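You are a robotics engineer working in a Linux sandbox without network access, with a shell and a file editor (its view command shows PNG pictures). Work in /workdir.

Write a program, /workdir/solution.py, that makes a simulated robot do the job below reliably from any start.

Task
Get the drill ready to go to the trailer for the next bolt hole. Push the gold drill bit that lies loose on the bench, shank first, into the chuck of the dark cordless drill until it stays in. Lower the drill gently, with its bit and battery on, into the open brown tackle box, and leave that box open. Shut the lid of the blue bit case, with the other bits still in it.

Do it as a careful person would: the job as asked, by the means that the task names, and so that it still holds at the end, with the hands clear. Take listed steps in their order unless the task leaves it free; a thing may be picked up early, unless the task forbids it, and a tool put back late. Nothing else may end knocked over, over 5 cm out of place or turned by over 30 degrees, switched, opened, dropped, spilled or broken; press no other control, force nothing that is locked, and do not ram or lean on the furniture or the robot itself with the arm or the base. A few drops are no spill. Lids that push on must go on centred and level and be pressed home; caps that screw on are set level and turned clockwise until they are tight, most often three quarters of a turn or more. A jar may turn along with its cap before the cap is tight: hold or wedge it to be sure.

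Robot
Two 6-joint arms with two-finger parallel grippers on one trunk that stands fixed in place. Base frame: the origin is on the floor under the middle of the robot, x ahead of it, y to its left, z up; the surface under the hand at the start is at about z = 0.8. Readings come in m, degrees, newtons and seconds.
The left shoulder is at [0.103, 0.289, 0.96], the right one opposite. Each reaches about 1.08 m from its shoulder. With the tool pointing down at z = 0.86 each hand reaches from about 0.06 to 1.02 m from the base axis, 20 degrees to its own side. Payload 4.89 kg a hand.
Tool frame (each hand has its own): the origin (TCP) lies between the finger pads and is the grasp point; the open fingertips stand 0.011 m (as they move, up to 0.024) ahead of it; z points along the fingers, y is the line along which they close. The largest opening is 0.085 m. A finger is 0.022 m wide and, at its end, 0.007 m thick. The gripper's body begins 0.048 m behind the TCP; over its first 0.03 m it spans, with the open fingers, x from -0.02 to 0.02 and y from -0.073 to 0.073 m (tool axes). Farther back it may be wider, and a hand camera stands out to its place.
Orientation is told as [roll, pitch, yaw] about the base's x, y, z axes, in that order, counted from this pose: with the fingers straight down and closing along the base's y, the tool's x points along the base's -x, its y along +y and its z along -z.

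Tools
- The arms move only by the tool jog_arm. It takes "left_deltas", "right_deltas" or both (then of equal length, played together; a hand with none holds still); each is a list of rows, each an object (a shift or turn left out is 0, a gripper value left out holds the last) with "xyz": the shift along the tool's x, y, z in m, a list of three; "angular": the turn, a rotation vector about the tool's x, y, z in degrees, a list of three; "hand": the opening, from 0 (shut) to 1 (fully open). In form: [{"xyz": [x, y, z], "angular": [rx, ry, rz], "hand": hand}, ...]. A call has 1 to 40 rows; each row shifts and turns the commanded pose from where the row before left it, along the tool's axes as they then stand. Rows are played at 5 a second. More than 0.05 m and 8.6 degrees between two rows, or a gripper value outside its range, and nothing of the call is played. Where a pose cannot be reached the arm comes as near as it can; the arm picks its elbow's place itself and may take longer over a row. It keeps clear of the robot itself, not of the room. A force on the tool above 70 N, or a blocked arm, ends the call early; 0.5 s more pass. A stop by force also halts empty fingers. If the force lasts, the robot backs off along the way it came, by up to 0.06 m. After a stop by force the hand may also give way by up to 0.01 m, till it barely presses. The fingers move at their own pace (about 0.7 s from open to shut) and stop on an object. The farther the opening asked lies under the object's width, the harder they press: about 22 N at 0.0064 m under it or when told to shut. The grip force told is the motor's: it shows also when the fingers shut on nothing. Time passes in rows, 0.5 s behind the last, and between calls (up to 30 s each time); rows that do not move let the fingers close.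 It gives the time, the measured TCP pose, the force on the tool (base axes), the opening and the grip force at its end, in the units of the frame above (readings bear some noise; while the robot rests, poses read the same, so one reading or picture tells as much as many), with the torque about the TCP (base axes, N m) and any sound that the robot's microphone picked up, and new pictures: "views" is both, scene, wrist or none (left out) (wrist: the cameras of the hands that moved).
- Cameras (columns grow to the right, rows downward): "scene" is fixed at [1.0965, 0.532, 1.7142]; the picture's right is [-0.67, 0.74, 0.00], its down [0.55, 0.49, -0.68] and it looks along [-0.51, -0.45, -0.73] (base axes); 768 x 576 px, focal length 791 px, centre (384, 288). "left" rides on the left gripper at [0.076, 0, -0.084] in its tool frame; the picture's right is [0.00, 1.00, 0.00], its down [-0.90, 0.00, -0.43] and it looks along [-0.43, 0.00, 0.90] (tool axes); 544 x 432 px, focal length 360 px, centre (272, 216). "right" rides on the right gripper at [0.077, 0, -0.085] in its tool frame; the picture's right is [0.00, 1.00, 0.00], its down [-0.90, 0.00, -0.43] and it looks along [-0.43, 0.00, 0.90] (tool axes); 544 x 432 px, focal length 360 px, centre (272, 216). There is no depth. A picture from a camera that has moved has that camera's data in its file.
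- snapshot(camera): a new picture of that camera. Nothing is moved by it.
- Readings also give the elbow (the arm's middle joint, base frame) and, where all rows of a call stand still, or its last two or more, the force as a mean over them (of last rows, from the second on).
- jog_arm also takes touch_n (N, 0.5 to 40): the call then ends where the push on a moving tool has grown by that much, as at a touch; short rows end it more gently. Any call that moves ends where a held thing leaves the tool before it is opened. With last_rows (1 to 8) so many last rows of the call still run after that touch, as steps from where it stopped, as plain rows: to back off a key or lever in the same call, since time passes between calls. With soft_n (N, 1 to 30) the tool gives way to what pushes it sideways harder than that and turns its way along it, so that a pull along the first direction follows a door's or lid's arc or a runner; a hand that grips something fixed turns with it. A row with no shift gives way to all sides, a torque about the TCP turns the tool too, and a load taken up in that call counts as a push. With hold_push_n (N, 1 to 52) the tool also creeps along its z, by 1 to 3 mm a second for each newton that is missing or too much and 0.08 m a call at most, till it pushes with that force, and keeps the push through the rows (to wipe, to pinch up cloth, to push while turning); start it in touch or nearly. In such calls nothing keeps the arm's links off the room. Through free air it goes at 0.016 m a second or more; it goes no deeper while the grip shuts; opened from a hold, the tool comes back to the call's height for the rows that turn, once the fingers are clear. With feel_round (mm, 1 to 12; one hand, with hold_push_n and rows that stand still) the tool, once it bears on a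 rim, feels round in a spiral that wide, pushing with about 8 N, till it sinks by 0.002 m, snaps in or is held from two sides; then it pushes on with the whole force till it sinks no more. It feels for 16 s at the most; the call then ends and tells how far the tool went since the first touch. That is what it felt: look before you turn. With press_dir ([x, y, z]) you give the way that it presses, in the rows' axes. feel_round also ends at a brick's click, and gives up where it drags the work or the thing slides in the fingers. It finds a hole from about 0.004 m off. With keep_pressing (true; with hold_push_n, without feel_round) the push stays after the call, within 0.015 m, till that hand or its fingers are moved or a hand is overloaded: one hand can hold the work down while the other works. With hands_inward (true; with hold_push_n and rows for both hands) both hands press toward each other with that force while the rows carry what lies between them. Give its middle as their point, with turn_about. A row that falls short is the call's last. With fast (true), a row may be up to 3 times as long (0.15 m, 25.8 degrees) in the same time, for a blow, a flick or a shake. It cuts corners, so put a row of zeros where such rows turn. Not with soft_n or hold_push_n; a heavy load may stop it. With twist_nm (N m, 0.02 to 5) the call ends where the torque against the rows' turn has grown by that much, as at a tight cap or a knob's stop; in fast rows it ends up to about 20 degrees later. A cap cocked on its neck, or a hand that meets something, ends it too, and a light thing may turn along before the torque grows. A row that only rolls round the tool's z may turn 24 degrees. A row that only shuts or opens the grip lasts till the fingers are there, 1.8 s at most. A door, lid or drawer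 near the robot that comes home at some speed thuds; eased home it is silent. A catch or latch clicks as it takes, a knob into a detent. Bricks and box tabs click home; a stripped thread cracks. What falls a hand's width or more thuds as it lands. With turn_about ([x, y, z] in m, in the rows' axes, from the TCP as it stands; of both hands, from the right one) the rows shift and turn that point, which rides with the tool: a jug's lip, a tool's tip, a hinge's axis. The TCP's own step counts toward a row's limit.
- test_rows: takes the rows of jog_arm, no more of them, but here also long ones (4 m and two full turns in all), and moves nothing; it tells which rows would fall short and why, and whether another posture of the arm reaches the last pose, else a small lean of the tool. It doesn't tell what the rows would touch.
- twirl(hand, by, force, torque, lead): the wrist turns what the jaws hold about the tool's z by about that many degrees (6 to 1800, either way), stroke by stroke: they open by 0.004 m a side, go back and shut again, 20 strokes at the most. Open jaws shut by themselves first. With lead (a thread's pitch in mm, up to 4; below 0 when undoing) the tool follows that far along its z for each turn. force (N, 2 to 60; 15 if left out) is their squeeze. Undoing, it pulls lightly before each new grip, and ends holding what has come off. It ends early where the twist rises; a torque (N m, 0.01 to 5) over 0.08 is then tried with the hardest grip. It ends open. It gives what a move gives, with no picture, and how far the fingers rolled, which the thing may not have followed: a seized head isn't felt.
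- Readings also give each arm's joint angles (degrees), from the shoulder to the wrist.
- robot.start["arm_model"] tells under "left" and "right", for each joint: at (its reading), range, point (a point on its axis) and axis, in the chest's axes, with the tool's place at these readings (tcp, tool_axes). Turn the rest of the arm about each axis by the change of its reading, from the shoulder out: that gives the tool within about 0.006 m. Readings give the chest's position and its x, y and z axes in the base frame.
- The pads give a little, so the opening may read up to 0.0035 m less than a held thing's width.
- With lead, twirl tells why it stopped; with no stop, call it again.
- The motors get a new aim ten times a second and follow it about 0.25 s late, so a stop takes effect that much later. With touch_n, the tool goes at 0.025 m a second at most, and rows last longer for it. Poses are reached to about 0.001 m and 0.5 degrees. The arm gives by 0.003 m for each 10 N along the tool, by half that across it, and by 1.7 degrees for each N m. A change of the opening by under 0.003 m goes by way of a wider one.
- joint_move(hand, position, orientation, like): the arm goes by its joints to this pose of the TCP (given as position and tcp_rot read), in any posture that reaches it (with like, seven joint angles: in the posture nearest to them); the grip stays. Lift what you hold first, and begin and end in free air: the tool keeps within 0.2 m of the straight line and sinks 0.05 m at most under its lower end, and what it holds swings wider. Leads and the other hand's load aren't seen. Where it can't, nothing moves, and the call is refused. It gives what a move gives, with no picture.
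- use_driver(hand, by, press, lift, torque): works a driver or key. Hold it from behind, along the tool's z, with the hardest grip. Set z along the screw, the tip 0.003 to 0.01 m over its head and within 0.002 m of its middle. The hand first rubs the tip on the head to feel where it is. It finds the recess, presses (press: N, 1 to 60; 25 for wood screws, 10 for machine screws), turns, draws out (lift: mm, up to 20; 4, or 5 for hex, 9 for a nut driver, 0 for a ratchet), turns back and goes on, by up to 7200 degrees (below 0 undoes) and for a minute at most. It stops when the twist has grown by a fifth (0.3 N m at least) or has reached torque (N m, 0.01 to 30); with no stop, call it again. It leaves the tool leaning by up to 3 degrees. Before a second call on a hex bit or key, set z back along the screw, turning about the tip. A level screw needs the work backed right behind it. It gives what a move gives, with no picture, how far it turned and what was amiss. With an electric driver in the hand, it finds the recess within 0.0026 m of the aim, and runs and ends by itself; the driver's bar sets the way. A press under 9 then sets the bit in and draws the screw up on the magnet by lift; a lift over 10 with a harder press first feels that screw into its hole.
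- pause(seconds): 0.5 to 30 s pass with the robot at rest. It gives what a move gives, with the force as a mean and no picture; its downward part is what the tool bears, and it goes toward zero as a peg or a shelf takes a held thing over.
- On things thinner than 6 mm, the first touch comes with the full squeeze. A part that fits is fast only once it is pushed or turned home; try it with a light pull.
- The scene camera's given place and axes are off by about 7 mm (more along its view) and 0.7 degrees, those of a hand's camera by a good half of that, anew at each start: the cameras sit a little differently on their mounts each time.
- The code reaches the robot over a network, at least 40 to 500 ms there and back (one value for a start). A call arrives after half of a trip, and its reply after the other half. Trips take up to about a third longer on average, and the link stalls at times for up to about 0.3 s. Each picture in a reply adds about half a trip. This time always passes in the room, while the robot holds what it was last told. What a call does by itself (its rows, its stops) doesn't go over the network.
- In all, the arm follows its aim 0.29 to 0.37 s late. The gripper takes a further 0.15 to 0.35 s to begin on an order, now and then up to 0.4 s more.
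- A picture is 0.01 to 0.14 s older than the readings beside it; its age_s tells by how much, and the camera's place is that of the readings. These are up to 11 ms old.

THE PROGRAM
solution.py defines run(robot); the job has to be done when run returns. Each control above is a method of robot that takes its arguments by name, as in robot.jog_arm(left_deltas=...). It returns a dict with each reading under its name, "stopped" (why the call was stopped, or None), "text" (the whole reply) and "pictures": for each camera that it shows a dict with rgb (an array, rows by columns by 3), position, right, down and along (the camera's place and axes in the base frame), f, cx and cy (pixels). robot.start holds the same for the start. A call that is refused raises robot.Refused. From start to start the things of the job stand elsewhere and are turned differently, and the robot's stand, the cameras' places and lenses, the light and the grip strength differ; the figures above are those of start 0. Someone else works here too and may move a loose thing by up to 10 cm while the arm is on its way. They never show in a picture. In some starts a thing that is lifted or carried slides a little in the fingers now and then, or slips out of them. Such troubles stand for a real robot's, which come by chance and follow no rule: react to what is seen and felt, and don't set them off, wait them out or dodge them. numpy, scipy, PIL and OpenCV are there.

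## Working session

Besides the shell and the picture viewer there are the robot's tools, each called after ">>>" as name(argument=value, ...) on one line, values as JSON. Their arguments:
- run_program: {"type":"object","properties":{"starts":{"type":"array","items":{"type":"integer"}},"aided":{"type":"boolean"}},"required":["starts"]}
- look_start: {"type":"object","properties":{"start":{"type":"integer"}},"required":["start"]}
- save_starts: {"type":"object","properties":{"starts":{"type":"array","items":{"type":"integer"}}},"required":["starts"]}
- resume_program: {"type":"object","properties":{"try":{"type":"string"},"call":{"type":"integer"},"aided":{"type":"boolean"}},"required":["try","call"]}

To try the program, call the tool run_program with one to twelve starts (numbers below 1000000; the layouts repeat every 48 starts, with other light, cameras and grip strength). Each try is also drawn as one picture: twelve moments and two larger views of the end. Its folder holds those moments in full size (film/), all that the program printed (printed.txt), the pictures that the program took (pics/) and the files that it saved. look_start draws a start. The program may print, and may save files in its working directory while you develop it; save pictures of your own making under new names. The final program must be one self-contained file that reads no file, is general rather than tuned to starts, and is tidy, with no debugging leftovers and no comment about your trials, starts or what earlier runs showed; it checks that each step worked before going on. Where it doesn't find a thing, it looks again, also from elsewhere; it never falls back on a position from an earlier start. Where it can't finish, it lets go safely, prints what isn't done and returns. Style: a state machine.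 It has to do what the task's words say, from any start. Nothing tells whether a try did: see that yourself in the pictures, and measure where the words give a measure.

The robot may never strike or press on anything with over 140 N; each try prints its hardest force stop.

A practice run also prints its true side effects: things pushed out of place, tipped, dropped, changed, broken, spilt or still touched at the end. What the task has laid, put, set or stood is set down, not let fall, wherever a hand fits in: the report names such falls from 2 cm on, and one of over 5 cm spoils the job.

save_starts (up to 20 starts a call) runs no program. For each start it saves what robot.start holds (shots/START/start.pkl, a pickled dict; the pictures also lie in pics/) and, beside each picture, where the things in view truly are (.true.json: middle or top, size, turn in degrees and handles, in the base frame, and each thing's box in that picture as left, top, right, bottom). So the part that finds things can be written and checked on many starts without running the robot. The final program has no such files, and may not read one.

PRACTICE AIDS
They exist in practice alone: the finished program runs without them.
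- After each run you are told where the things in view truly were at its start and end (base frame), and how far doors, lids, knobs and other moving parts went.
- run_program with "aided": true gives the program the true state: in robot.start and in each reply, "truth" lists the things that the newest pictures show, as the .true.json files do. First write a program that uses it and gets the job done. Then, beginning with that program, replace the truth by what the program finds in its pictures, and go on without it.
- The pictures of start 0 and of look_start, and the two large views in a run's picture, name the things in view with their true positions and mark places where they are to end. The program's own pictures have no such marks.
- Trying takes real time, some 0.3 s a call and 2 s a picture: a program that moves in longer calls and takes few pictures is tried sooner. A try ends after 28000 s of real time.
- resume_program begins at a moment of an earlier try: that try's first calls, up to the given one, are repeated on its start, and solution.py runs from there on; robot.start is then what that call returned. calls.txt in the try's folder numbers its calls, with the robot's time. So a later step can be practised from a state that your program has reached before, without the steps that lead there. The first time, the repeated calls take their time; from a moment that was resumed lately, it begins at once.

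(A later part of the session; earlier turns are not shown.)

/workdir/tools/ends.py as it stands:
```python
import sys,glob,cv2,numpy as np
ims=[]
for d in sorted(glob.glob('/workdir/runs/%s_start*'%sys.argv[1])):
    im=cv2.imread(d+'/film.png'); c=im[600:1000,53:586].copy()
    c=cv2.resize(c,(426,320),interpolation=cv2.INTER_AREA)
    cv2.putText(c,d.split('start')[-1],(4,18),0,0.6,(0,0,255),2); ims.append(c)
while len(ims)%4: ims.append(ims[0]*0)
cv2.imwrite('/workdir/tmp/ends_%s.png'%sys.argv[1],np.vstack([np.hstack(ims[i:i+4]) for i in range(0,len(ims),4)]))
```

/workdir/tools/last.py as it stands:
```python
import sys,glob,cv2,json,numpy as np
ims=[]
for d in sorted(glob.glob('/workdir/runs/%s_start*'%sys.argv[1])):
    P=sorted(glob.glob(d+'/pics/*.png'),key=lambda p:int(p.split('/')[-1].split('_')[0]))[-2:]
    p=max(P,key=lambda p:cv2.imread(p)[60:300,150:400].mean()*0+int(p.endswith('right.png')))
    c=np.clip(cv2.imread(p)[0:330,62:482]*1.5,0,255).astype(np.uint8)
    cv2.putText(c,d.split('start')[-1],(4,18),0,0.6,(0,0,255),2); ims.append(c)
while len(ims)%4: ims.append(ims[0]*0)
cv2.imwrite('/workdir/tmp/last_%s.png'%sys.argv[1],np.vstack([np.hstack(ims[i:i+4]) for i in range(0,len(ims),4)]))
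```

View /workdir/tmp/last_076.png

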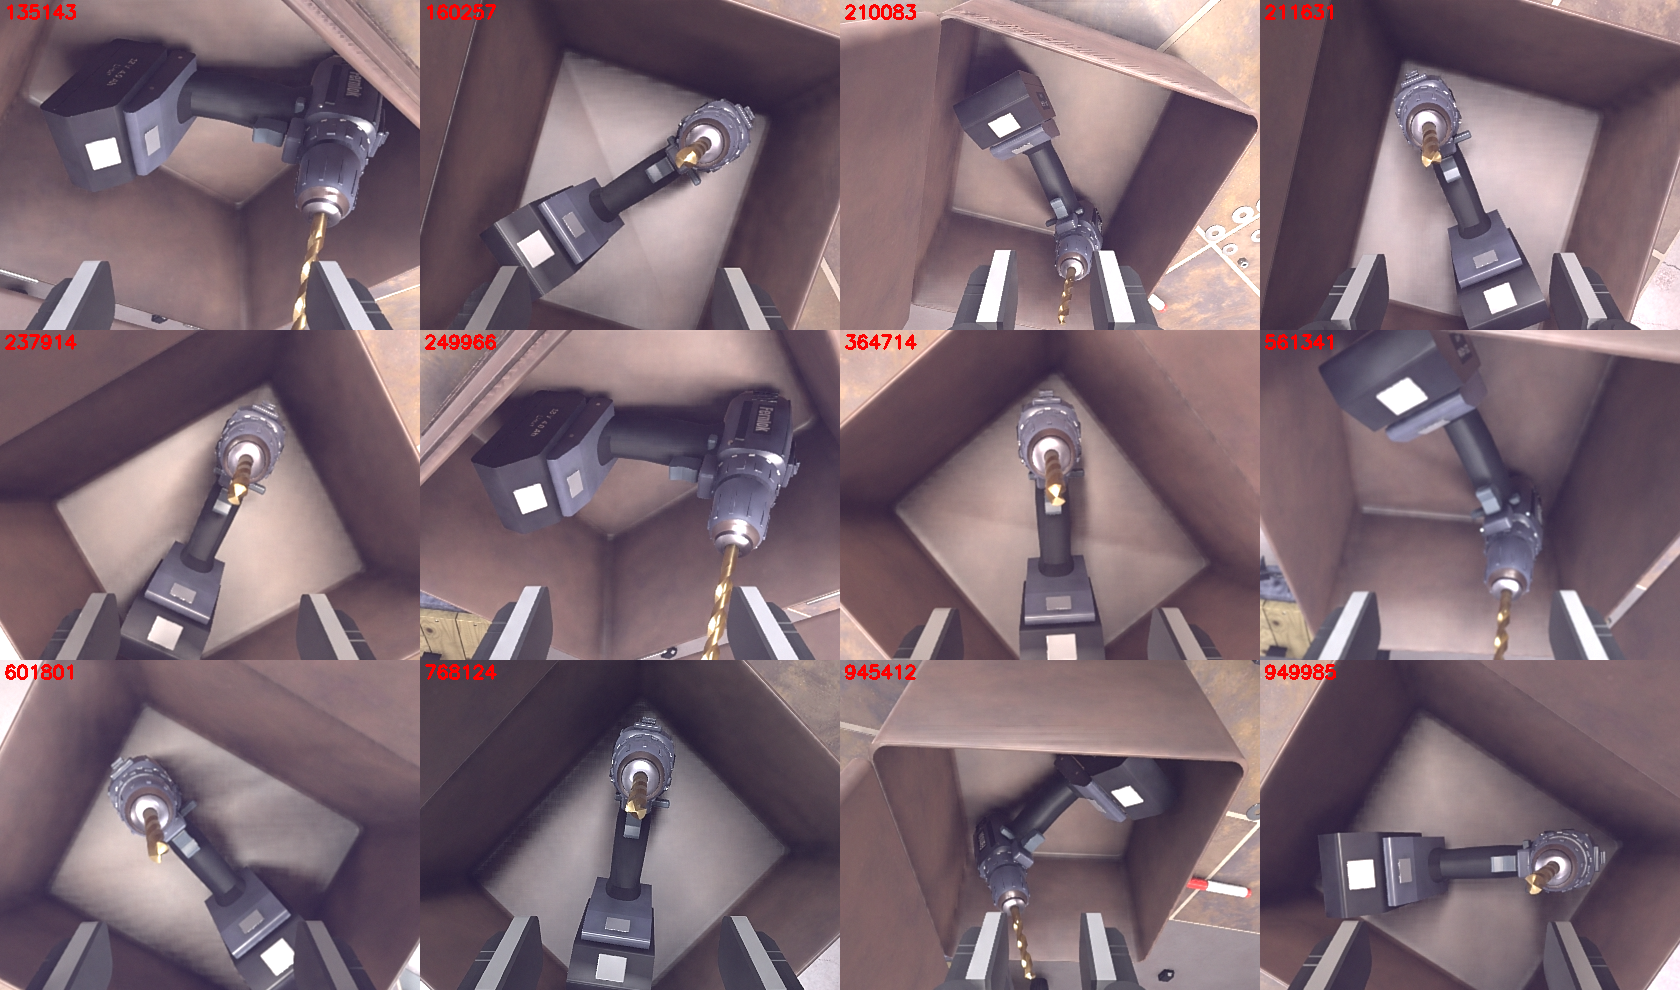

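View /workdir/tmp/ends_076.png

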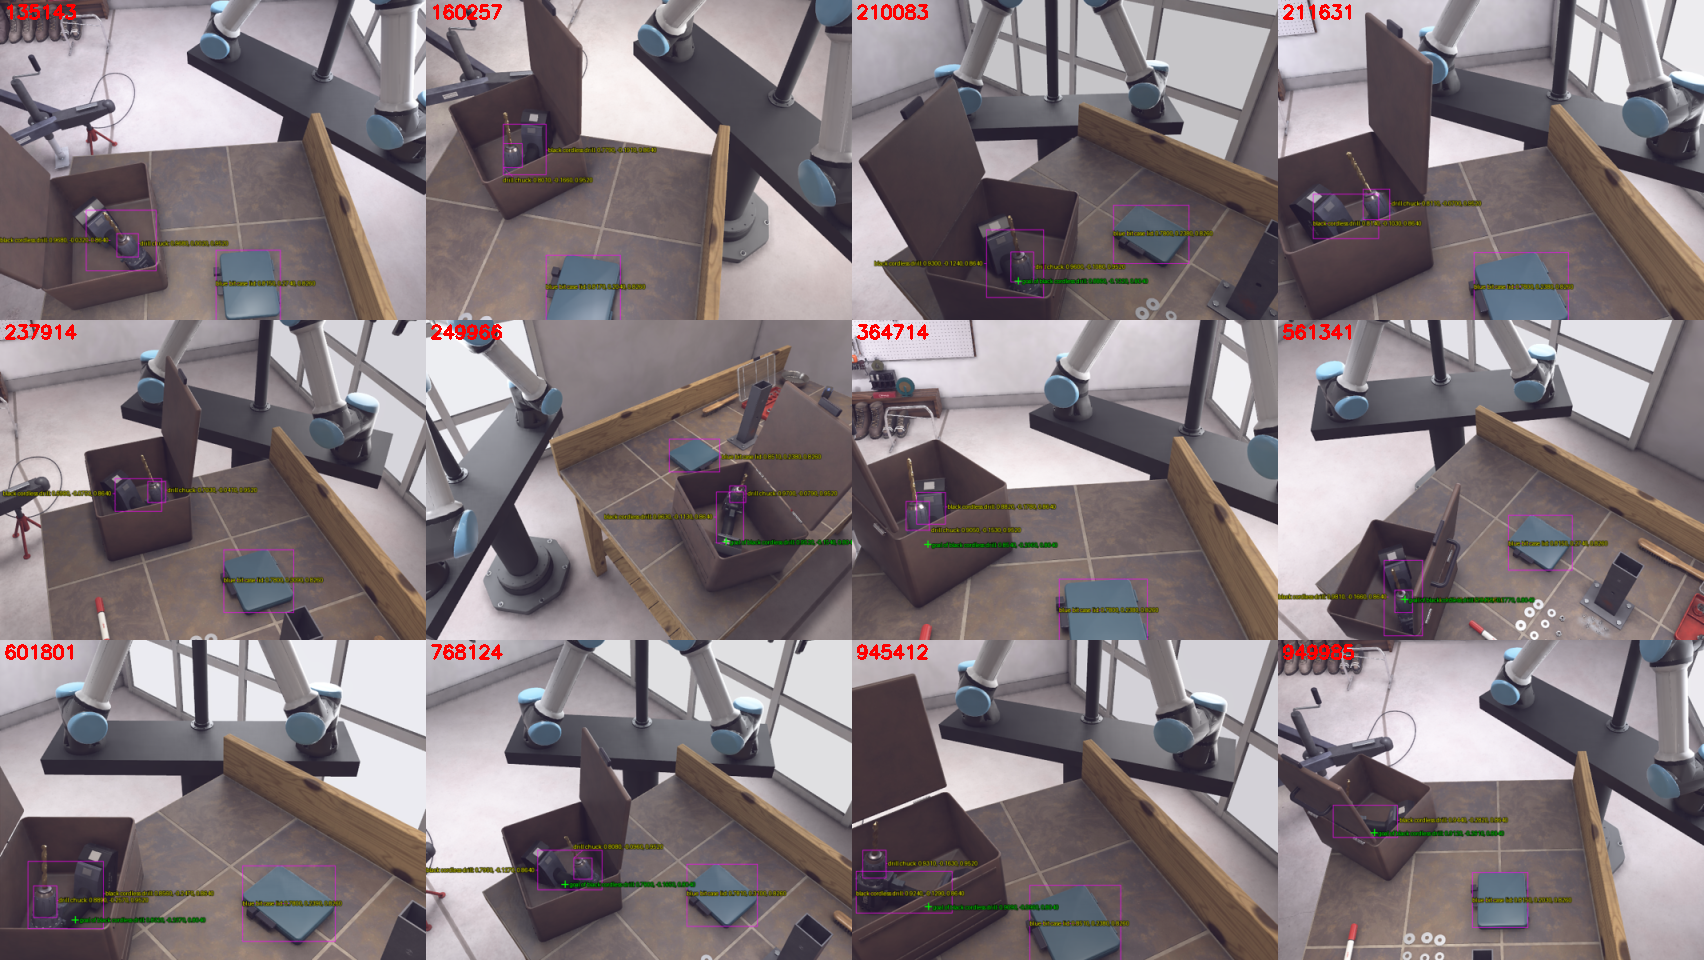

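>>> run_program(starts=[412534,232287,773607,133403,181683,397880,843933,192139,915922,229933,192343,752202])

```text
start 412534: the program ran to its end; ended at 786 s after 340 calls; force stops 0; side effects: none; picture: runs/077_start412534/film.png
truly, at the start (base frame, m): drill chuck middle [0.422, 0.066, 0.948], turned to -0.0 degrees (shut 0.0, open 360.0); black cordless drill middle [0.455, 0.072, 0.86], turned 100.0 degrees; tackle box top [0.78, -0.295, 0.804], turned -12.0 degrees; blue bit case lid middle [0.702, 0.246, 0.888], turned to 112.0 degrees (shut 0.0, open 112.0); drill clutch ring middle [0.41, 0.064, 0.913], turned to 0.0 degrees (shut 0.0, open 120.0); drill trigger middle [0.455, 0.072, 0.886], slid to -0.0 (shut 0.0, open 0.008); large drill bit middle [0.47, -0.116, 0.805], turned -135.0 degrees; drill direction switch middle [0.43, 0.073, 0.873], slid to 0.005 (shut -0.005, open 0.005); drill battery middle [0.58, 0.095, 0.864], turned 100.0 degrees; brown tackle box middle [0.784, -0.296, 0.895], turned -12.0 degrees; tackle box lid middle [0.919, -0.324, 1.136], turned to 98.0 degrees (shut 0.0, open 98.0); thickest drill bit middle [0.736, 0.132, 0.809], turned -135.0 degrees
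truly, at the end (base frame, m): drill chuck middle [0.837, -0.248, 0.952], turned to 0.3 degrees (shut 0.0, open 360.0); black cordless drill middle [0.812, -0.271, 0.864], turned -47.0 degrees; tackle box top [0.78, -0.295, 0.804], turned -12.0 degrees; blue bit case lid middle [0.78, 0.168, 0.826], turned to -0.0 degrees (shut 0.0, open 112.0)
truly, parts that move: drill chuck turns from 0 (shut) to 360 (open) degrees: -0 at the start, -0.1 to 0.3 on the way, 0.3 at the end; blue bit case lid turns from 0 (shut) to 112 (open) degrees: 112 at the start, -0 to 112 on the way, -0 at the end; drill clutch ring turns from 0 (shut) to 120 (open) degrees: 0 at the start, 0 to 0 on the way, 0 at the end; drill trigger slides from 0 (shut) to 8 (open) mm: -0 at the start, -0 to -0 on the way, -0 at the end; drill direction switch slides from -5 (shut) to 5 (open) mm: 5 at the start, 5 to 5 on the way, 5 at the end; tackle box lid turns from 0 (shut) to 98 (open) degrees: 98 at the start, 98 to 98 on the way, 98 at the end; drill speed switch slides from 0 (shut) to 10 (open) mm: 0 at the start, 0 to 0 on the way, 0 at the end; blue bit case latch slides from 0 (shut) to 22 (open) mm: 0 at the start, 0 to 0 on the way, -0 at the end
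The job is done.

start 232287: the program ran to its end; ended at 607 s after 295 calls; force stops 0; side effects: none; picture: runs/077_start232287/film.png
truly, at the start (base frame, m): drill chuck middle [0.552, 0.1, 0.948], turned to -0.0 degrees (shut 0.0, open 360.0); black cordless drill middle [0.517, 0.101, 0.86], turned -92.0 degrees; blue bit case lid middle [0.702, 0.316, 0.888], turned to 112.0 degrees (shut 0.0, open 112.0); tackle box lid middle [0.623, -0.202, 1.136], turned to 98.0 degrees (shut 0.0, open 98.0); drill clutch ring middle [0.564, 0.099, 0.913], turned to 0.0 degrees (shut 0.0, open 120.0); drill speed switch middle [0.609, 0.098, 0.891], slid to 0.0 (shut 0.0, open 0.01); thickest drill bit middle [0.736, 0.203, 0.809], turned -135.0 degrees; thick drill bit middle [0.759, 0.219, 0.808], turned -135.0 degrees; blue bit case middle [0.776, 0.243, 0.811], turned -135.0 degrees; drill trigger middle [0.518, 0.101, 0.886], slid to -0.0 (shut 0.0, open 0.008); medium drill bit middle [0.785, 0.233, 0.807], turned -135.0 degrees; thin drill bit middle [0.807, 0.251, 0.806], turned -135.0 degrees; drill direction switch middle [0.542, 0.095, 0.873], slid to 0.005 (shut -0.005, open 0.005); thinnest drill bit middle [0.83, 0.267, 0.806], turned -135.0 degrees; large drill bit middle [0.47, -0.045, 0.805], turned -135.0 degrees; drill battery middle [0.391, 0.105, 0.864], turned -92.0 degrees
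truly, at the end (base frame, m): drill chuck middle [0.831, -0.184, 0.952], turned to 0.3 degrees (shut 0.0, open 360.0); black cordless drill middle [0.808, -0.21, 0.864], turned -40.0 degrees; tackle box top [0.761, -0.235, 0.804], turned 167.0 degrees; blue bit case lid middle [0.78, 0.238, 0.826], turned to -0.0 degrees (shut 0.0, open 112.0)
truly, parts that move: drill chuck turns from 0 (shut) to 360 (open) degrees: -0 at the start, -0 to 0.3 on the way, 0.3 at the end; blue bit case lid turns from 0 (shut) to 112 (open) degrees: 112 at the start, -0 to 112 on the way, -0 at the end; tackle box lid turns from 0 (shut) to 98 (open) degrees: 98 at the start, 98 to 98 on the way, 98 at the end; drill clutch ring turns from 0 (shut) to 120 (open) degrees: 0 at the start, 0 to 0 on the way, 0 at the end; drill speed switch slides from 0 (shut) to 10 (open) mm: 0 at the start, 0 to 0 on the way, 0 at the end; drill trigger slides from 0 (shut) to 8 (open) mm: -0 at the start, -0 to -0 on the way, -0 at the end; drill direction switch slides from -5 (shut) to 5 (open) mm: 5 at the start, 5 to 5 on the way, 5 at the end; blue bit case latch slides from 0 (shut) to 22 (open) mm: 0 at the start, 0 to 0 on the way, 0 at the end
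The job is done.

start 773607: the program ran to its end; ended at 756 s after 345 calls; force stops 0; side effects: none; picture: runs/077_start773607/film.png
truly, at the start (base frame, m): drill chuck middle [0.705, 0.039, 0.948], turned to -0.0 degrees (shut 0.0, open 360.0); black cordless drill middle [0.672, 0.032, 0.86], turned -77.0 degrees; tackle box top [0.844, -0.313, 0.804], turned 44.0 degrees; blue bit case lid middle [0.702, 0.316, 0.888], turned to 112.0 degrees (shut 0.0, open 112.0); drill battery middle [0.548, 0.004, 0.864], turned -77.0 degrees; drill trigger middle [0.673, 0.032, 0.886], slid to -0.0 (shut 0.0, open 0.008); drill clutch ring middle [0.717, 0.042, 0.913], turned to 0.0 degrees (shut 0.0, open 120.0); drill direction switch middle [0.697, 0.032, 0.873], slid to 0.005 (shut -0.005, open 0.005); large drill bit middle [0.47, -0.045, 0.805], turned -135.0 degrees; tackle box lid middle [0.946, -0.215, 1.136], turned to 98.0 degrees (shut 0.0, open 98.0); thickest drill bit middle [0.736, 0.203, 0.809], turned -135.0 degrees
truly, at the end (base frame, m): drill chuck middle [0.918, -0.324, 0.952], turned to 0.1 degrees (shut 0.0, open 360.0); black cordless drill middle [0.885, -0.318, 0.864], turned -100.0 degrees; tackle box top [0.844, -0.313, 0.804], turned 44.0 degrees; blue bit case lid middle [0.78, 0.238, 0.826], turned to -0.0 degrees (shut 0.0, open 112.0)
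truly, parts that move: drill chuck turns from 0 (shut) to 360 (open) degrees: -0 at the start, -0.1 to 0.1 on the way, 0.1 at the end; blue bit case lid turns from 0 (shut) to 112 (open) degrees: 112 at the start, -0 to 112 on the way, -0 at the end; drill trigger slides from 0 (shut) to 8 (open) mm: -0 at the start, -0 to -0 on the way, -0 at the end; drill clutch ring turns from 0 (shut) to 120 (open) degrees: 0 at the start, 0 to 0 on the way, 0 at the end; drill direction switch slides from -5 (shut) to 5 (open) mm: 5 at the start, 5 to 5 on the way, 5 at the end; tackle box lid turns from 0 (shut) to 98 (open) degrees: 98 at the start, 98 to 98 on the way, 98 at the end; blue bit case latch slides from 0 (shut) to 22 (open) mm: 0 at the start, 0 to 0 on the way, 0 at the end; drill speed switch slides from 0 (shut) to 10 (open) mm: 0 at the start, 0 to 0 on the way, 0 at the end
The job is done.

start 133403: the program ran to its end; ended at 719 s after 334 calls; force stops 0; side effects: none; picture: runs/077_start133403/film.png
truly, at the start (base frame, m): drill chuck middle [0.928, 0.081, 0.948], turned to -0.0 degrees (shut 0.0, open 360.0); black cordless drill middle [0.9, 0.102, 0.86], turned -127.0 degrees; tackle box top [0.731, -0.205, 0.804], turned 105.0 degrees; blue bit case lid middle [0.667, 0.352, 0.888], turned to 112.0 degrees (shut 0.0, open 112.0); brown tackle box middle [0.73, -0.201, 0.895], turned 105.0 degrees; tackle box lid middle [0.695, -0.068, 1.136], turned to 98.0 degrees (shut 0.0, open 98.0); large drill bit middle [0.434, -0.01, 0.805], turned -135.0 degrees
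truly, at the end (base frame, m): drill chuck middle [0.798, -0.229, 0.952], turned to -0.4 degrees (shut 0.0, open 360.0); black cordless drill middle [0.766, -0.217, 0.864], turned -111.0 degrees; blue bit case lid middle [0.745, 0.274, 0.826], turned to -0.0 degrees (shut 0.0, open 112.0)
truly, parts that move: drill chuck turns from 0 (shut) to 360 (open) degrees: -0 at the start, -0.5 to -0 on the way, -0.4 at the end; blue bit case lid turns from 0 (shut) to 112 (open) degrees: 112 at the start, -0 to 112 on the way, -0 at the end; tackle box lid turns from 0 (shut) to 98 (open) degrees: 98 at the start, 98 to 98 on the way, 98 at the end; blue bit case latch slides from 0 (shut) to 22 (open) mm: 0 at the start, 0 to 0 on the way, -0 at the end; drill trigger slides from 0 (shut) to 8 (open) mm: -0 at the start, -0 to -0 on the way, -0 at the end; drill clutch ring turns from 0 (shut) to 120 (open) degrees: 0 at the start, 0 to 0 on the way, 0 at the end; drill direction switch slides from -5 (shut) to 5 (open) mm: 5 at the start, 5 to 5 on the way, 5 at the end; drill speed switch slides from 0 (shut) to 10 (open) mm: 0 at the start, 0 to 0 on the way, 0 at the end
The job is done.

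start 181683: the program ran to its end; ended at 900 s after 437 calls; force stops 0; side effects: none; picture: runs/077_start181683/film.png
truly, at the start (base frame, m): drill chuck middle [0.929, 0.13, 0.948], turned to -0.0 degrees (shut 0.0, open 360.0); black cordless drill middle [0.914, 0.099, 0.86], turned -26.0 degrees; tackle box top [0.723, -0.173, 0.804], turned 137.0 degrees; blue bit case lid middle [0.702, 0.387, 0.888], turned to 112.0 degrees (shut 0.0, open 112.0); tackle box lid middle [0.62, -0.076, 1.136], turned to 97.9 degrees (shut 0.0, open 98.0); brown tackle box middle [0.72, -0.171, 0.895], turned 137.0 degrees; drill battery middle [0.858, -0.015, 0.864], turned -26.0 degrees; large drill bit middle [0.47, 0.025, 0.805], turned -135.0 degrees
truly, at the end (base frame, m): drill chuck middle [0.738, -0.108, 0.952], turned to 0.1 degrees (shut 0.0, open 360.0); black cordless drill middle [0.733, -0.141, 0.864], turned -9.0 degrees; blue bit case lid middle [0.78, 0.309, 0.826], turned to -0.0 degrees (shut 0.0, open 112.0)
truly, parts that move: drill chuck turns from 0 (shut) to 360 (open) degrees: -0 at the start, -0 to 0.2 on the way, 0.1 at the end; blue bit case lid turns from 0 (shut) to 112 (open) degrees: 112 at the start, -0 to 112 on the way, -0 at the end; tackle box lid turns from 0 (shut) to 98 (open) degrees: 97.9 at the start, 97.9 to 98 on the way, 98 at the end; drill clutch ring turns from 0 (shut) to 120 (open) degrees: 0 at the start, 0 to 0 on the way, 0 at the end; drill trigger slides from 0 (shut) to 8 (open) mm: -0 at the start, -0 to -0 on the way, -0 at the end; drill direction switch slides from -5 (shut) to 5 (open) mm: 5 at the start, 5 to 5 on the way, 5 at the end; drill speed switch slides from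 0 (shut) to 10 (open) mm: 0 at the start, 0 to 0 on the way, 0 at the end; blue bit case latch slides from 0 (shut) to 22 (open) mm: 0 at the start, 0 to 0 on the way, -0 at the end
The job is done.

start 397880: the program ran to its end; ended at 544 s after 267 calls; force stops 0; side effects: none; picture: runs/077_start397880/film.png
truly, at the start (base frame, m): drill chuck middle [0.54, 0.303, 0.948], turned to -0.0 degrees (shut 0.0, open 360.0); black cordless drill middle [0.535, 0.269, 0.86], turned -9.0 degrees; tackle box top [0.865, -0.193, 0.804], turned 23.0 degrees; blue bit case lid middle [0.702, 0.316, 0.888], turned to 112.0 degrees (shut 0.0, open 112.0); drill clutch ring middle [0.542, 0.315, 0.913], turned to 0.0 degrees (shut 0.0, open 120.0); drill speed switch middle [0.549, 0.359, 0.891], slid to 0.0 (shut 0.0, open 0.01); drill direction switch middle [0.544, 0.292, 0.873], slid to 0.005 (shut -0.005, open 0.005); drill trigger middle [0.535, 0.27, 0.886], slid to -0.0 (shut 0.0, open 0.008); drill battery middle [0.516, 0.144, 0.864], turned -9.0 degrees; large drill bit middle [0.47, -0.045, 0.805], turned -135.0 degrees
truly, at the end (base frame, m): drill chuck middle [0.931, -0.227, 0.952], turned to -0.1 degrees (shut 0.0, open 360.0); black cordless drill middle [0.902, -0.21, 0.864], turned -120.0 degrees; blue bit case lid middle [0.78, 0.238, 0.826], turned to -0.0 degrees (shut 0.0, open 112.0)
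truly, parts that move: drill chuck turns from 0 (shut) to 360 (open) degrees: -0 at the start, -0.1 to -0 on the way, -0.1 at the end; blue bit case lid turns from 0 (shut) to 112 (open) degrees: 112 at the start, -0 to 112 on the way, -0 at the end; drill clutch ring turns from 0 (shut) to 120 (open) degrees: 0 at the start, 0 to 0 on the way, 0 at the end; drill speed switch slides from 0 (shut) to 10 (open) mm: 0 at the start, 0 to 0 on the way, 0 at the end; drill direction switch slides from -5 (shut) to 5 (open) mm: 5 at the start, 5 to 5 on the way, 5 at the end; drill trigger slides from 0 (shut) to 8 (open) mm: -0 at the start, -0 to -0 on the way, -0 at the end; blue bit case latch slides from 0 (shut) to 22 (open) mm: 0 at the start, 0 to 0 on the way, 0 at the end; tackle box lid turns from 0 (shut) to 98 (open) degrees: 98 at the start, 98 to 98 on the way, 98 at the end
The job is done.

start 843933: the program ran to its end; ended at 572 s after 263 calls; force stops 0; side effects: none; picture: runs/077_start843933/film.png
truly, at the start (base frame, m): drill chuck middle [0.575, 0.173, 0.948], turned to -0.0 degrees (shut 0.0, open 360.0); black cordless drill middle [0.541, 0.179, 0.86], turned -100.0 degrees; blue bit case lid middle [0.702, 0.387, 0.888], turned to 112.0 degrees (shut 0.0, open 112.0); tackle box lid middle [0.732, -0.17, 1.136], turned to 98.0 degrees (shut 0.0, open 98.0); drill clutch ring middle [0.587, 0.171, 0.913], turned to 0.0 degrees (shut 0.0, open 120.0); blue bit case middle [0.776, 0.313, 0.811], turned -135.0 degrees; thick drill bit middle [0.759, 0.29, 0.808], turned -135.0 degrees; thickest drill bit middle [0.736, 0.274, 0.809], turned -135.0 degrees; medium drill bit middle [0.785, 0.304, 0.807], turned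 -135.0 degrees; thin drill bit middle [0.807, 0.321, 0.806], turned -135.0 degrees; large drill bit middle [0.47, 0.025, 0.805], turned -135.0 degrees
truly, at the end (base frame, m): drill chuck middle [0.838, -0.141, 0.952], turned to 0.3 degrees (shut 0.0, open 360.0); black cordless drill middle [0.831, -0.107, 0.864], turned -169.0 degrees; blue bit case lid middle [0.78, 0.309, 0.826], turned to -0.0 degrees (shut 0.0, open 112.0)
truly, parts that move: drill chuck turns from 0 (shut) to 360 (open) degrees: -0 at the start, -0 to 0.3 on the way, 0.3 at the end; blue bit case lid turns from 0 (shut) to 112 (open) degrees: 112 at the start, -0 to 112 on the way, -0 at the end; tackle box lid turns from 0 (shut) to 98 (open) degrees: 98 at the start, 98 to 98 on the way, 98 at the end; drill clutch ring turns from 0 (shut) to 120 (open) degrees: 0 at the start, 0 to 0 on the way, 0 at the end; drill speed switch slides from 0 (shut) to 10 (open) mm: 0 at the start, 0 to 0 on the way, 0 at the end; drill trigger slides from 0 (shut) to 8 (open) mm: -0 at the start, -0 to -0 on the way, -0 at the end; drill direction switch slides from -5 (shut) to 5 (open) mm: 5 at the start, 5 to 5 on the way, 5 at the end; blue bit case latch slides from 0 (shut) to 22 (open) mm: 0 at the start, 0 to 0 on the way, 0 at the end
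The job is done.

start 192139: the program ran to its end; ended at 681 s after 283 calls; force stops 0; side effects: none; picture: runs/077_start192139/film.png
truly, at the start (base frame, m): drill chuck middle [0.544, 0.128, 0.948], turned to -0.0 degrees (shut 0.0, open 360.0); black cordless drill middle [0.51, 0.131, 0.86], turned -94.0 degrees; tackle box top [0.823, 0.02, 0.804], turned 142.0 degrees; blue bit case lid middle [0.702, 0.387, 0.888], turned to 112.0 degrees (shut 0.0, open 112.0); tackle box lid middle [0.711, 0.108, 1.136], turned to 98.0 degrees (shut 0.0, open 98.0); blue bit case middle [0.776, 0.313, 0.811], turned -135.0 degrees; thick drill bit middle [0.759, 0.29, 0.808], turned -135.0 degrees; thickest drill bit middle [0.736, 0.274, 0.809], turned -135.0 degrees; medium drill bit middle [0.785, 0.304, 0.807], turned -135.0 degrees; thin drill bit middle [0.807, 0.322, 0.806], turned -135.0 degrees; thinnest drill bit middle [0.83, 0.338, 0.806], turned -135.0 degrees; drill clutch ring middle [0.556, 0.127, 0.913], turned to 0.0 degrees (shut 0.0, open 120.0); drill speed switch middle [0.601, 0.124, 0.891], slid to 0.0 (shut 0.0, open 0.01); blue bit case latch middle [0.809, 0.226, 0.818], slid to 0.0001 (shut 0.0, open 0.022); drill trigger middle [0.51, 0.131, 0.886], slid to -0.0 (shut 0.0, open 0.008); drill direction switch middle [0.534, 0.124, 0.873], slid to 0.005 (shut -0.005, open 0.005)
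truly, at the end (base frame, m): drill chuck middle [0.82, 0.098, 0.952], turned to 0.1 degrees (shut 0.0, open 360.0); black cordless drill middle [0.819, 0.064, 0.864], turned -2.0 degrees; tackle box top [0.823, 0.02, 0.804], turned 142.0 degrees; blue bit case lid middle [0.78, 0.309, 0.826], turned to -0.0 degrees (shut 0.0, open 112.0)
truly, parts that move: drill chuck turns from 0 (shut) to 360 (open) degrees: -0 at the start, -0 to 0.2 on the way, 0.1 at the end; blue bit case lid turns from 0 (shut) to 112 (open) degrees: 112 at the start, -0 to 112 on the way, -0 at the end; tackle box lid turns from 0 (shut) to 98 (open) degrees: 98 at the start, 98 to 98 on the way, 98 at the end; drill clutch ring turns from 0 (shut) to 120 (open) degrees: 0 at the start, 0 to 0 on the way, 0 at the end; drill speed switch slides from 0 (shut) to 10 (open) mm: 0 at the start, 0 to 0 on the way, 0 at the end; blue bit case latch slides from 0 (shut) to 22 (open) mm: 0.1 at the start, 0 to 0.1 on the way, 0 at the end; drill trigger slides from 0 (shut) to 8 (open) mm: -0 at the start, -0 to -0 on the way, -0 at the end; drill direction switch slides from -5 (shut) to 5 (open) mm: 5 at the start, 5 to 5 on the way, 5 at the end
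The job is done.

start 915922: the program ran to its end; ended at 740 s after 332 calls; force stops 0; side effects: none; picture: runs/077_start915922/film.png
truly, at the start (base frame, m): drill chuck middle [0.685, -0.056, 0.948], turned to -0.0 degrees (shut 0.0, open 360.0); black cordless drill middle [0.699, -0.025, 0.86], turned 155.0 degrees; blue bit case lid middle [0.737, 0.281, 0.888], turned to 112.0 degrees (shut 0.0, open 112.0); drill speed switch middle [0.661, -0.108, 0.891], slid to 0.0 (shut 0.0, open 0.01); drill battery middle [0.753, 0.089, 0.864], turned 155.0 degrees; drill clutch ring middle [0.68, -0.067, 0.913], turned to 0.0 degrees (shut 0.0, open 120.0); thickest drill bit middle [0.771, 0.168, 0.809], turned -135.0 degrees; thick drill bit middle [0.795, 0.184, 0.808], turned -135.0 degrees; blue bit case middle [0.811, 0.207, 0.811], turned -135.0 degrees; medium drill bit middle [0.82, 0.198, 0.807], turned -135.0 degrees; drill trigger middle [0.699, -0.026, 0.886], slid to -0.0 (shut 0.0, open 0.008); drill direction switch middle [0.684, -0.045, 0.873], slid to 0.005 (shut -0.005, open 0.005); thin drill bit middle [0.842, 0.215, 0.806], turned -135.0 degrees; large drill bit middle [0.505, -0.081, 0.805], turned -135.0 degrees; thinnest drill bit middle [0.866, 0.232, 0.806], turned -135.0 degrees; blue bit case latch middle [0.845, 0.12, 0.818], slid to 0.0 (shut 0.0, open 0.022)
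truly, at the end (base frame, m): drill chuck middle [0.935, -0.269, 0.952], turned to 0.8 degrees (shut 0.0, open 360.0); black cordless drill middle [0.9, -0.271, 0.864], turned -87.0 degrees; blue bit case lid middle [0.815, 0.203, 0.826], turned to -0.0 degrees (shut 0.0, open 112.0)
truly, parts that move: drill chuck turns from 0 (shut) to 360 (open) degrees: -0 at the start, -0 to 0.8 on the way, 0.8 at the end; blue bit case lid turns from 0 (shut) to 112 (open) degrees: 112 at the start, -0 to 112 on the way, -0 at the end; drill speed switch slides from 0 (shut) to 10 (open) mm: 0 at the start, 0 to 0 on the way, 0 at the end; drill clutch ring turns from 0 (shut) to 120 (open) degrees: 0 at the start, 0 to 0 on the way, 0 at the end; drill trigger slides from 0 (shut) to 8 (open) mm: -0 at the start, -0 to -0 on the way, -0 at the end; drill direction switch slides from -5 (shut) to 5 (open) mm: 5 at the start, 5 to 5 on the way, 5 at the end; blue bit case latch slides from 0 (shut) to 22 (open) mm: 0 at the start, 0 to 0 on the way, 0 at the end; tackle box lid turns from 0 (shut) to 98 (open) degrees: 98 at the start, 98 to 98 on the way, 98 at the end
The job is done.

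start 229933: the program ran to its end; ended at 718 s after 345 calls; force stops 0; side effects: none; picture: runs/077_start229933/film.png
truly, at the start (base frame, m): drill chuck middle [0.805, 0.1, 0.948], turned to -0.0 degrees (shut 0.0, open 360.0); black cordless drill middle [0.781, 0.076, 0.86], turned -46.0 degrees; blue bit case lid middle [0.7, 0.321, 0.888], turned to 111.9 degrees (shut 0.0, open 112.0); tackle box lid middle [0.752, -0.109, 1.136], turned to 98.0 degrees (shut 0.0, open 98.0); large drill bit middle [0.47, -0.045, 0.805], turned -135.0 degrees; drill battery middle [0.689, -0.011, 0.864], turned -46.0 degrees; thickest drill bit middle [0.734, 0.205, 0.809], turned -136.0 degrees; drill clutch ring middle [0.814, 0.108, 0.913], turned to 0.0 degrees (shut 0.0, open 120.0); thick drill bit middle [0.757, 0.221, 0.808], turned -136.0 degrees; blue bit case middle [0.772, 0.246, 0.811], turned -136.0 degrees; drill trigger middle [0.781, 0.077, 0.886], slid to -0.0 (shut 0.0, open 0.008); medium drill bit middle [0.783, 0.235, 0.807], turned -136.0 degrees; drill speed switch middle [0.847, 0.139, 0.891], slid to 0.0 (shut 0.0, open 0.01); thin drill bit middle [0.805, 0.252, 0.806], turned -136.0 degrees; drill direction switch middle [0.802, 0.09, 0.873], slid to 0.005 (shut -0.005, open 0.005); blue bit case latch middle [0.804, 0.158, 0.818], slid to 0.0 (shut 0.0, open 0.022)
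truly, at the end (base frame, m): drill chuck middle [0.905, -0.116, 0.952], turned to 0.0 degrees (shut 0.0, open 360.0); black cordless drill middle [0.902, -0.15, 0.864], turned -4.0 degrees; blue bit case lid middle [0.776, 0.241, 0.826], turned to -0.0 degrees (shut 0.0, open 112.0)
truly, parts that move: drill chuck turns from 0 (shut) to 360 (open) degrees: -0 at the start, -0.1 to -0 on the way, 0 at the end; blue bit case lid turns from 0 (shut) to 112 (open) degrees: 111.9 at the start, -0 to 111.9 on the way, -0 at the end; tackle box lid turns from 0 (shut) to 98 (open) degrees: 98 at the start, 98 to 98 on the way, 98 at the end; drill clutch ring turns from 0 (shut) to 120 (open) degrees: 0 at the start, 0 to 0 on the way, 0 at the end; drill trigger slides from 0 (shut) to 8 (open) mm: -0 at the start, -0 to -0 on the way, -0 at the end; drill speed switch slides from 0 (shut) to 10 (open) mm: 0 at the start, 0 to 0 on the way, 0 at the end; drill direction switch slides from -5 (shut) to 5 (open) mm: 5 at the start, 5 to 5 on the way, 5 at the end; blue bit case latch slides from 0 (shut) to 22 (open) mm: 0 at the start, 0 to 0 on the way, 0 at the end
The job is done.

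start 192343: the program ran to its end; ended at 748 s after 326 calls; force stops 0; side effects: none; picture: runs/077_start192343/film.png
truly, at the start (base frame, m): drill chuck middle [0.594, 0.055, 0.948], turned to -0.0 degrees (shut 0.0, open 360.0); black cordless drill middle [0.582, 0.023, 0.86], turned -20.0 degrees; tackle box top [0.746, -0.261, 0.804], turned 54.0 degrees; blue bit case lid middle [0.702, 0.246, 0.888], turned to 112.0 degrees (shut 0.0, open 112.0); drill battery middle [0.539, -0.096, 0.864], turned -20.0 degrees; tackle box lid middle [0.829, -0.145, 1.136], turned to 98.0 degrees (shut 0.0, open 98.0); large drill bit middle [0.47, -0.116, 0.805], turned -135.0 degrees; brown tackle box middle [0.748, -0.258, 0.895], turned 54.0 degrees; drill trigger middle [0.582, 0.024, 0.886], slid to -0.0 (shut 0.0, open 0.008); drill clutch ring middle [0.598, 0.066, 0.913], turned to 0.0 degrees (shut 0.0, open 120.0); drill direction switch middle [0.595, 0.044, 0.873], slid to 0.005 (shut -0.005, open 0.005); blue bit case middle [0.776, 0.172, 0.811], turned -135.0 degrees; thin drill bit middle [0.807, 0.18, 0.806], turned -135.0 degrees; thick drill bit middle [0.759, 0.148, 0.808], turned -135.0 degrees; medium drill bit middle [0.785, 0.163, 0.807], turned -135.0 degrees; thinnest drill bit middle [0.83, 0.196, 0.806], turned -135.0 degrees
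truly, at the end (base frame, m): drill chuck middle [0.819, -0.257, 0.952], turned to 0.3 degrees (shut 0.0, open 360.0); black cordless drill middle [0.785, -0.257, 0.864], turned -90.0 degrees; blue bit case lid middle [0.78, 0.168, 0.826], turned to -0.0 degrees (shut 0.0, open 112.0)
truly, parts that move: drill chuck turns from 0 (shut) to 360 (open) degrees: -0 at the start, -0 to 0.5 on the way, 0.3 at the end; blue bit case lid turns from 0 (shut) to 112 (open) degrees: 112 at the start, -0 to 112 on the way, -0 at the end; tackle box lid turns from 0 (shut) to 98 (open) degrees: 98 at the start, 98 to 98 on the way, 98 at the end; drill trigger slides from 0 (shut) to 8 (open) mm: -0 at the start, -0 to -0 on the way, -0 at the end; drill clutch ring turns from 0 (shut) to 120 (open) degrees: 0 at the start, 0 to 0 on the way, 0 at the end; drill direction switch slides from -5 (shut) to 5 (open) mm: 5 at the start, 5 to 5 on the way, 5 at the end; blue bit case latch slides from 0 (shut) to 22 (open) mm: 0 at the start, 0 to 0 on the way, 0 at the end; drill speed switch slides from 0 (shut) to 10 (open) mm: 0 at the start, 0 to 0 on the way, 0 at the end
The job is done.

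start 752202: the program ran to its end; ended at 586 s after 274 calls; force stops 0; side effects: none; picture: runs/077_start752202/film.png
truly, at the start (base frame, m): drill chuck middle [0.49, 0.102, 0.948], turned to -0.0 degrees (shut 0.0, open 360.0); black cordless drill middle [0.461, 0.084, 0.86], turned -58.0 degrees; blue bit case lid middle [0.702, 0.316, 0.888], turned to 112.0 degrees (shut 0.0, open 112.0); tackle box lid middle [0.669, -0.293, 1.136], turned to 98.0 degrees (shut 0.0, open 98.0); drill clutch ring middle [0.5, 0.109, 0.913], turned to 0.0 degrees (shut 0.0, open 120.0); drill trigger middle [0.462, 0.085, 0.886], slid to -0.0 (shut 0.0, open 0.008); drill battery middle [0.354, 0.017, 0.864], turned -58.0 degrees; drill direction switch middle [0.484, 0.093, 0.873], slid to 0.005 (shut -0.005, open 0.005); drill speed switch middle [0.538, 0.133, 0.891], slid to 0.0 (shut 0.0, open 0.01); large drill bit middle [0.47, -0.045, 0.805], turned -135.0 degrees; brown tackle box middle [0.775, -0.205, 0.895], turned -140.0 degrees; thickest drill bit middle [0.736, 0.203, 0.809], turned -135.0 degrees; thick drill bit middle [0.759, 0.219, 0.808], turned -135.0 degrees; blue bit case middle [0.776, 0.243, 0.811], turned -135.0 degrees
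truly, at the end (base frame, m): drill chuck middle [0.767, -0.271, 0.952], turned to -0.3 degrees (shut 0.0, open 360.0); black cordless drill middle [0.768, -0.237, 0.864], turned 178.0 degrees; blue bit case lid middle [0.78, 0.238, 0.826], turned to -0.0 degrees (shut 0.0, open 112.0)
truly, parts that move: drill chuck turns from 0 (shut) to 360 (open) degrees: -0 at the start, -0.3 to 0.1 on the way, -0.3 at the end; blue bit case lid turns from 0 (shut) to 112 (open) degrees: 112 at the start, -0 to 112 on the way, -0 at the end; tackle box lid turns from 0 (shut) to 98 (open) degrees: 98 at the start, 98 to 98 on the way, 98 at the end; drill clutch ring turns from 0 (shut) to 120 (open) degrees: 0 at the start, 0 to 0 on the way, 0 at the end; drill trigger slides from 0 (shut) to 8 (open) mm: -0 at the start, -0 to -0 on the way, -0 at the end; drill direction switch slides from -5 (shut) to 5 (open) mm: 5 at the start, 5 to 5 on the way, 5 at the end; drill speed switch slides from 0 (shut) to 10 (open) mm: 0 at the start, 0 to 0 on the way, 0 at the end; blue bit case latch slides from 0 (shut) to 22 (open) mm: 0 at the start, 0 to 0 on the way, 0 at the end
The job is done.
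```

```bash
cd /workdir && md5sum solution.py tmp/final_v7.py && python tools/last.py 077 && python tools/ends.py 077 && ls && ls runs 2>/dev/null | tail -5
```

```text
a9de4a534075657efacd15b12eaa91f1  solution.py
a9de4a534075657efacd15b12eaa91f1  tmp/final_v7.py
pics
runs
shots
solution.py
src
start0
tmp
tools
077_start412534
077_start752202
077_start773607
077_start843933
077_start915922
```

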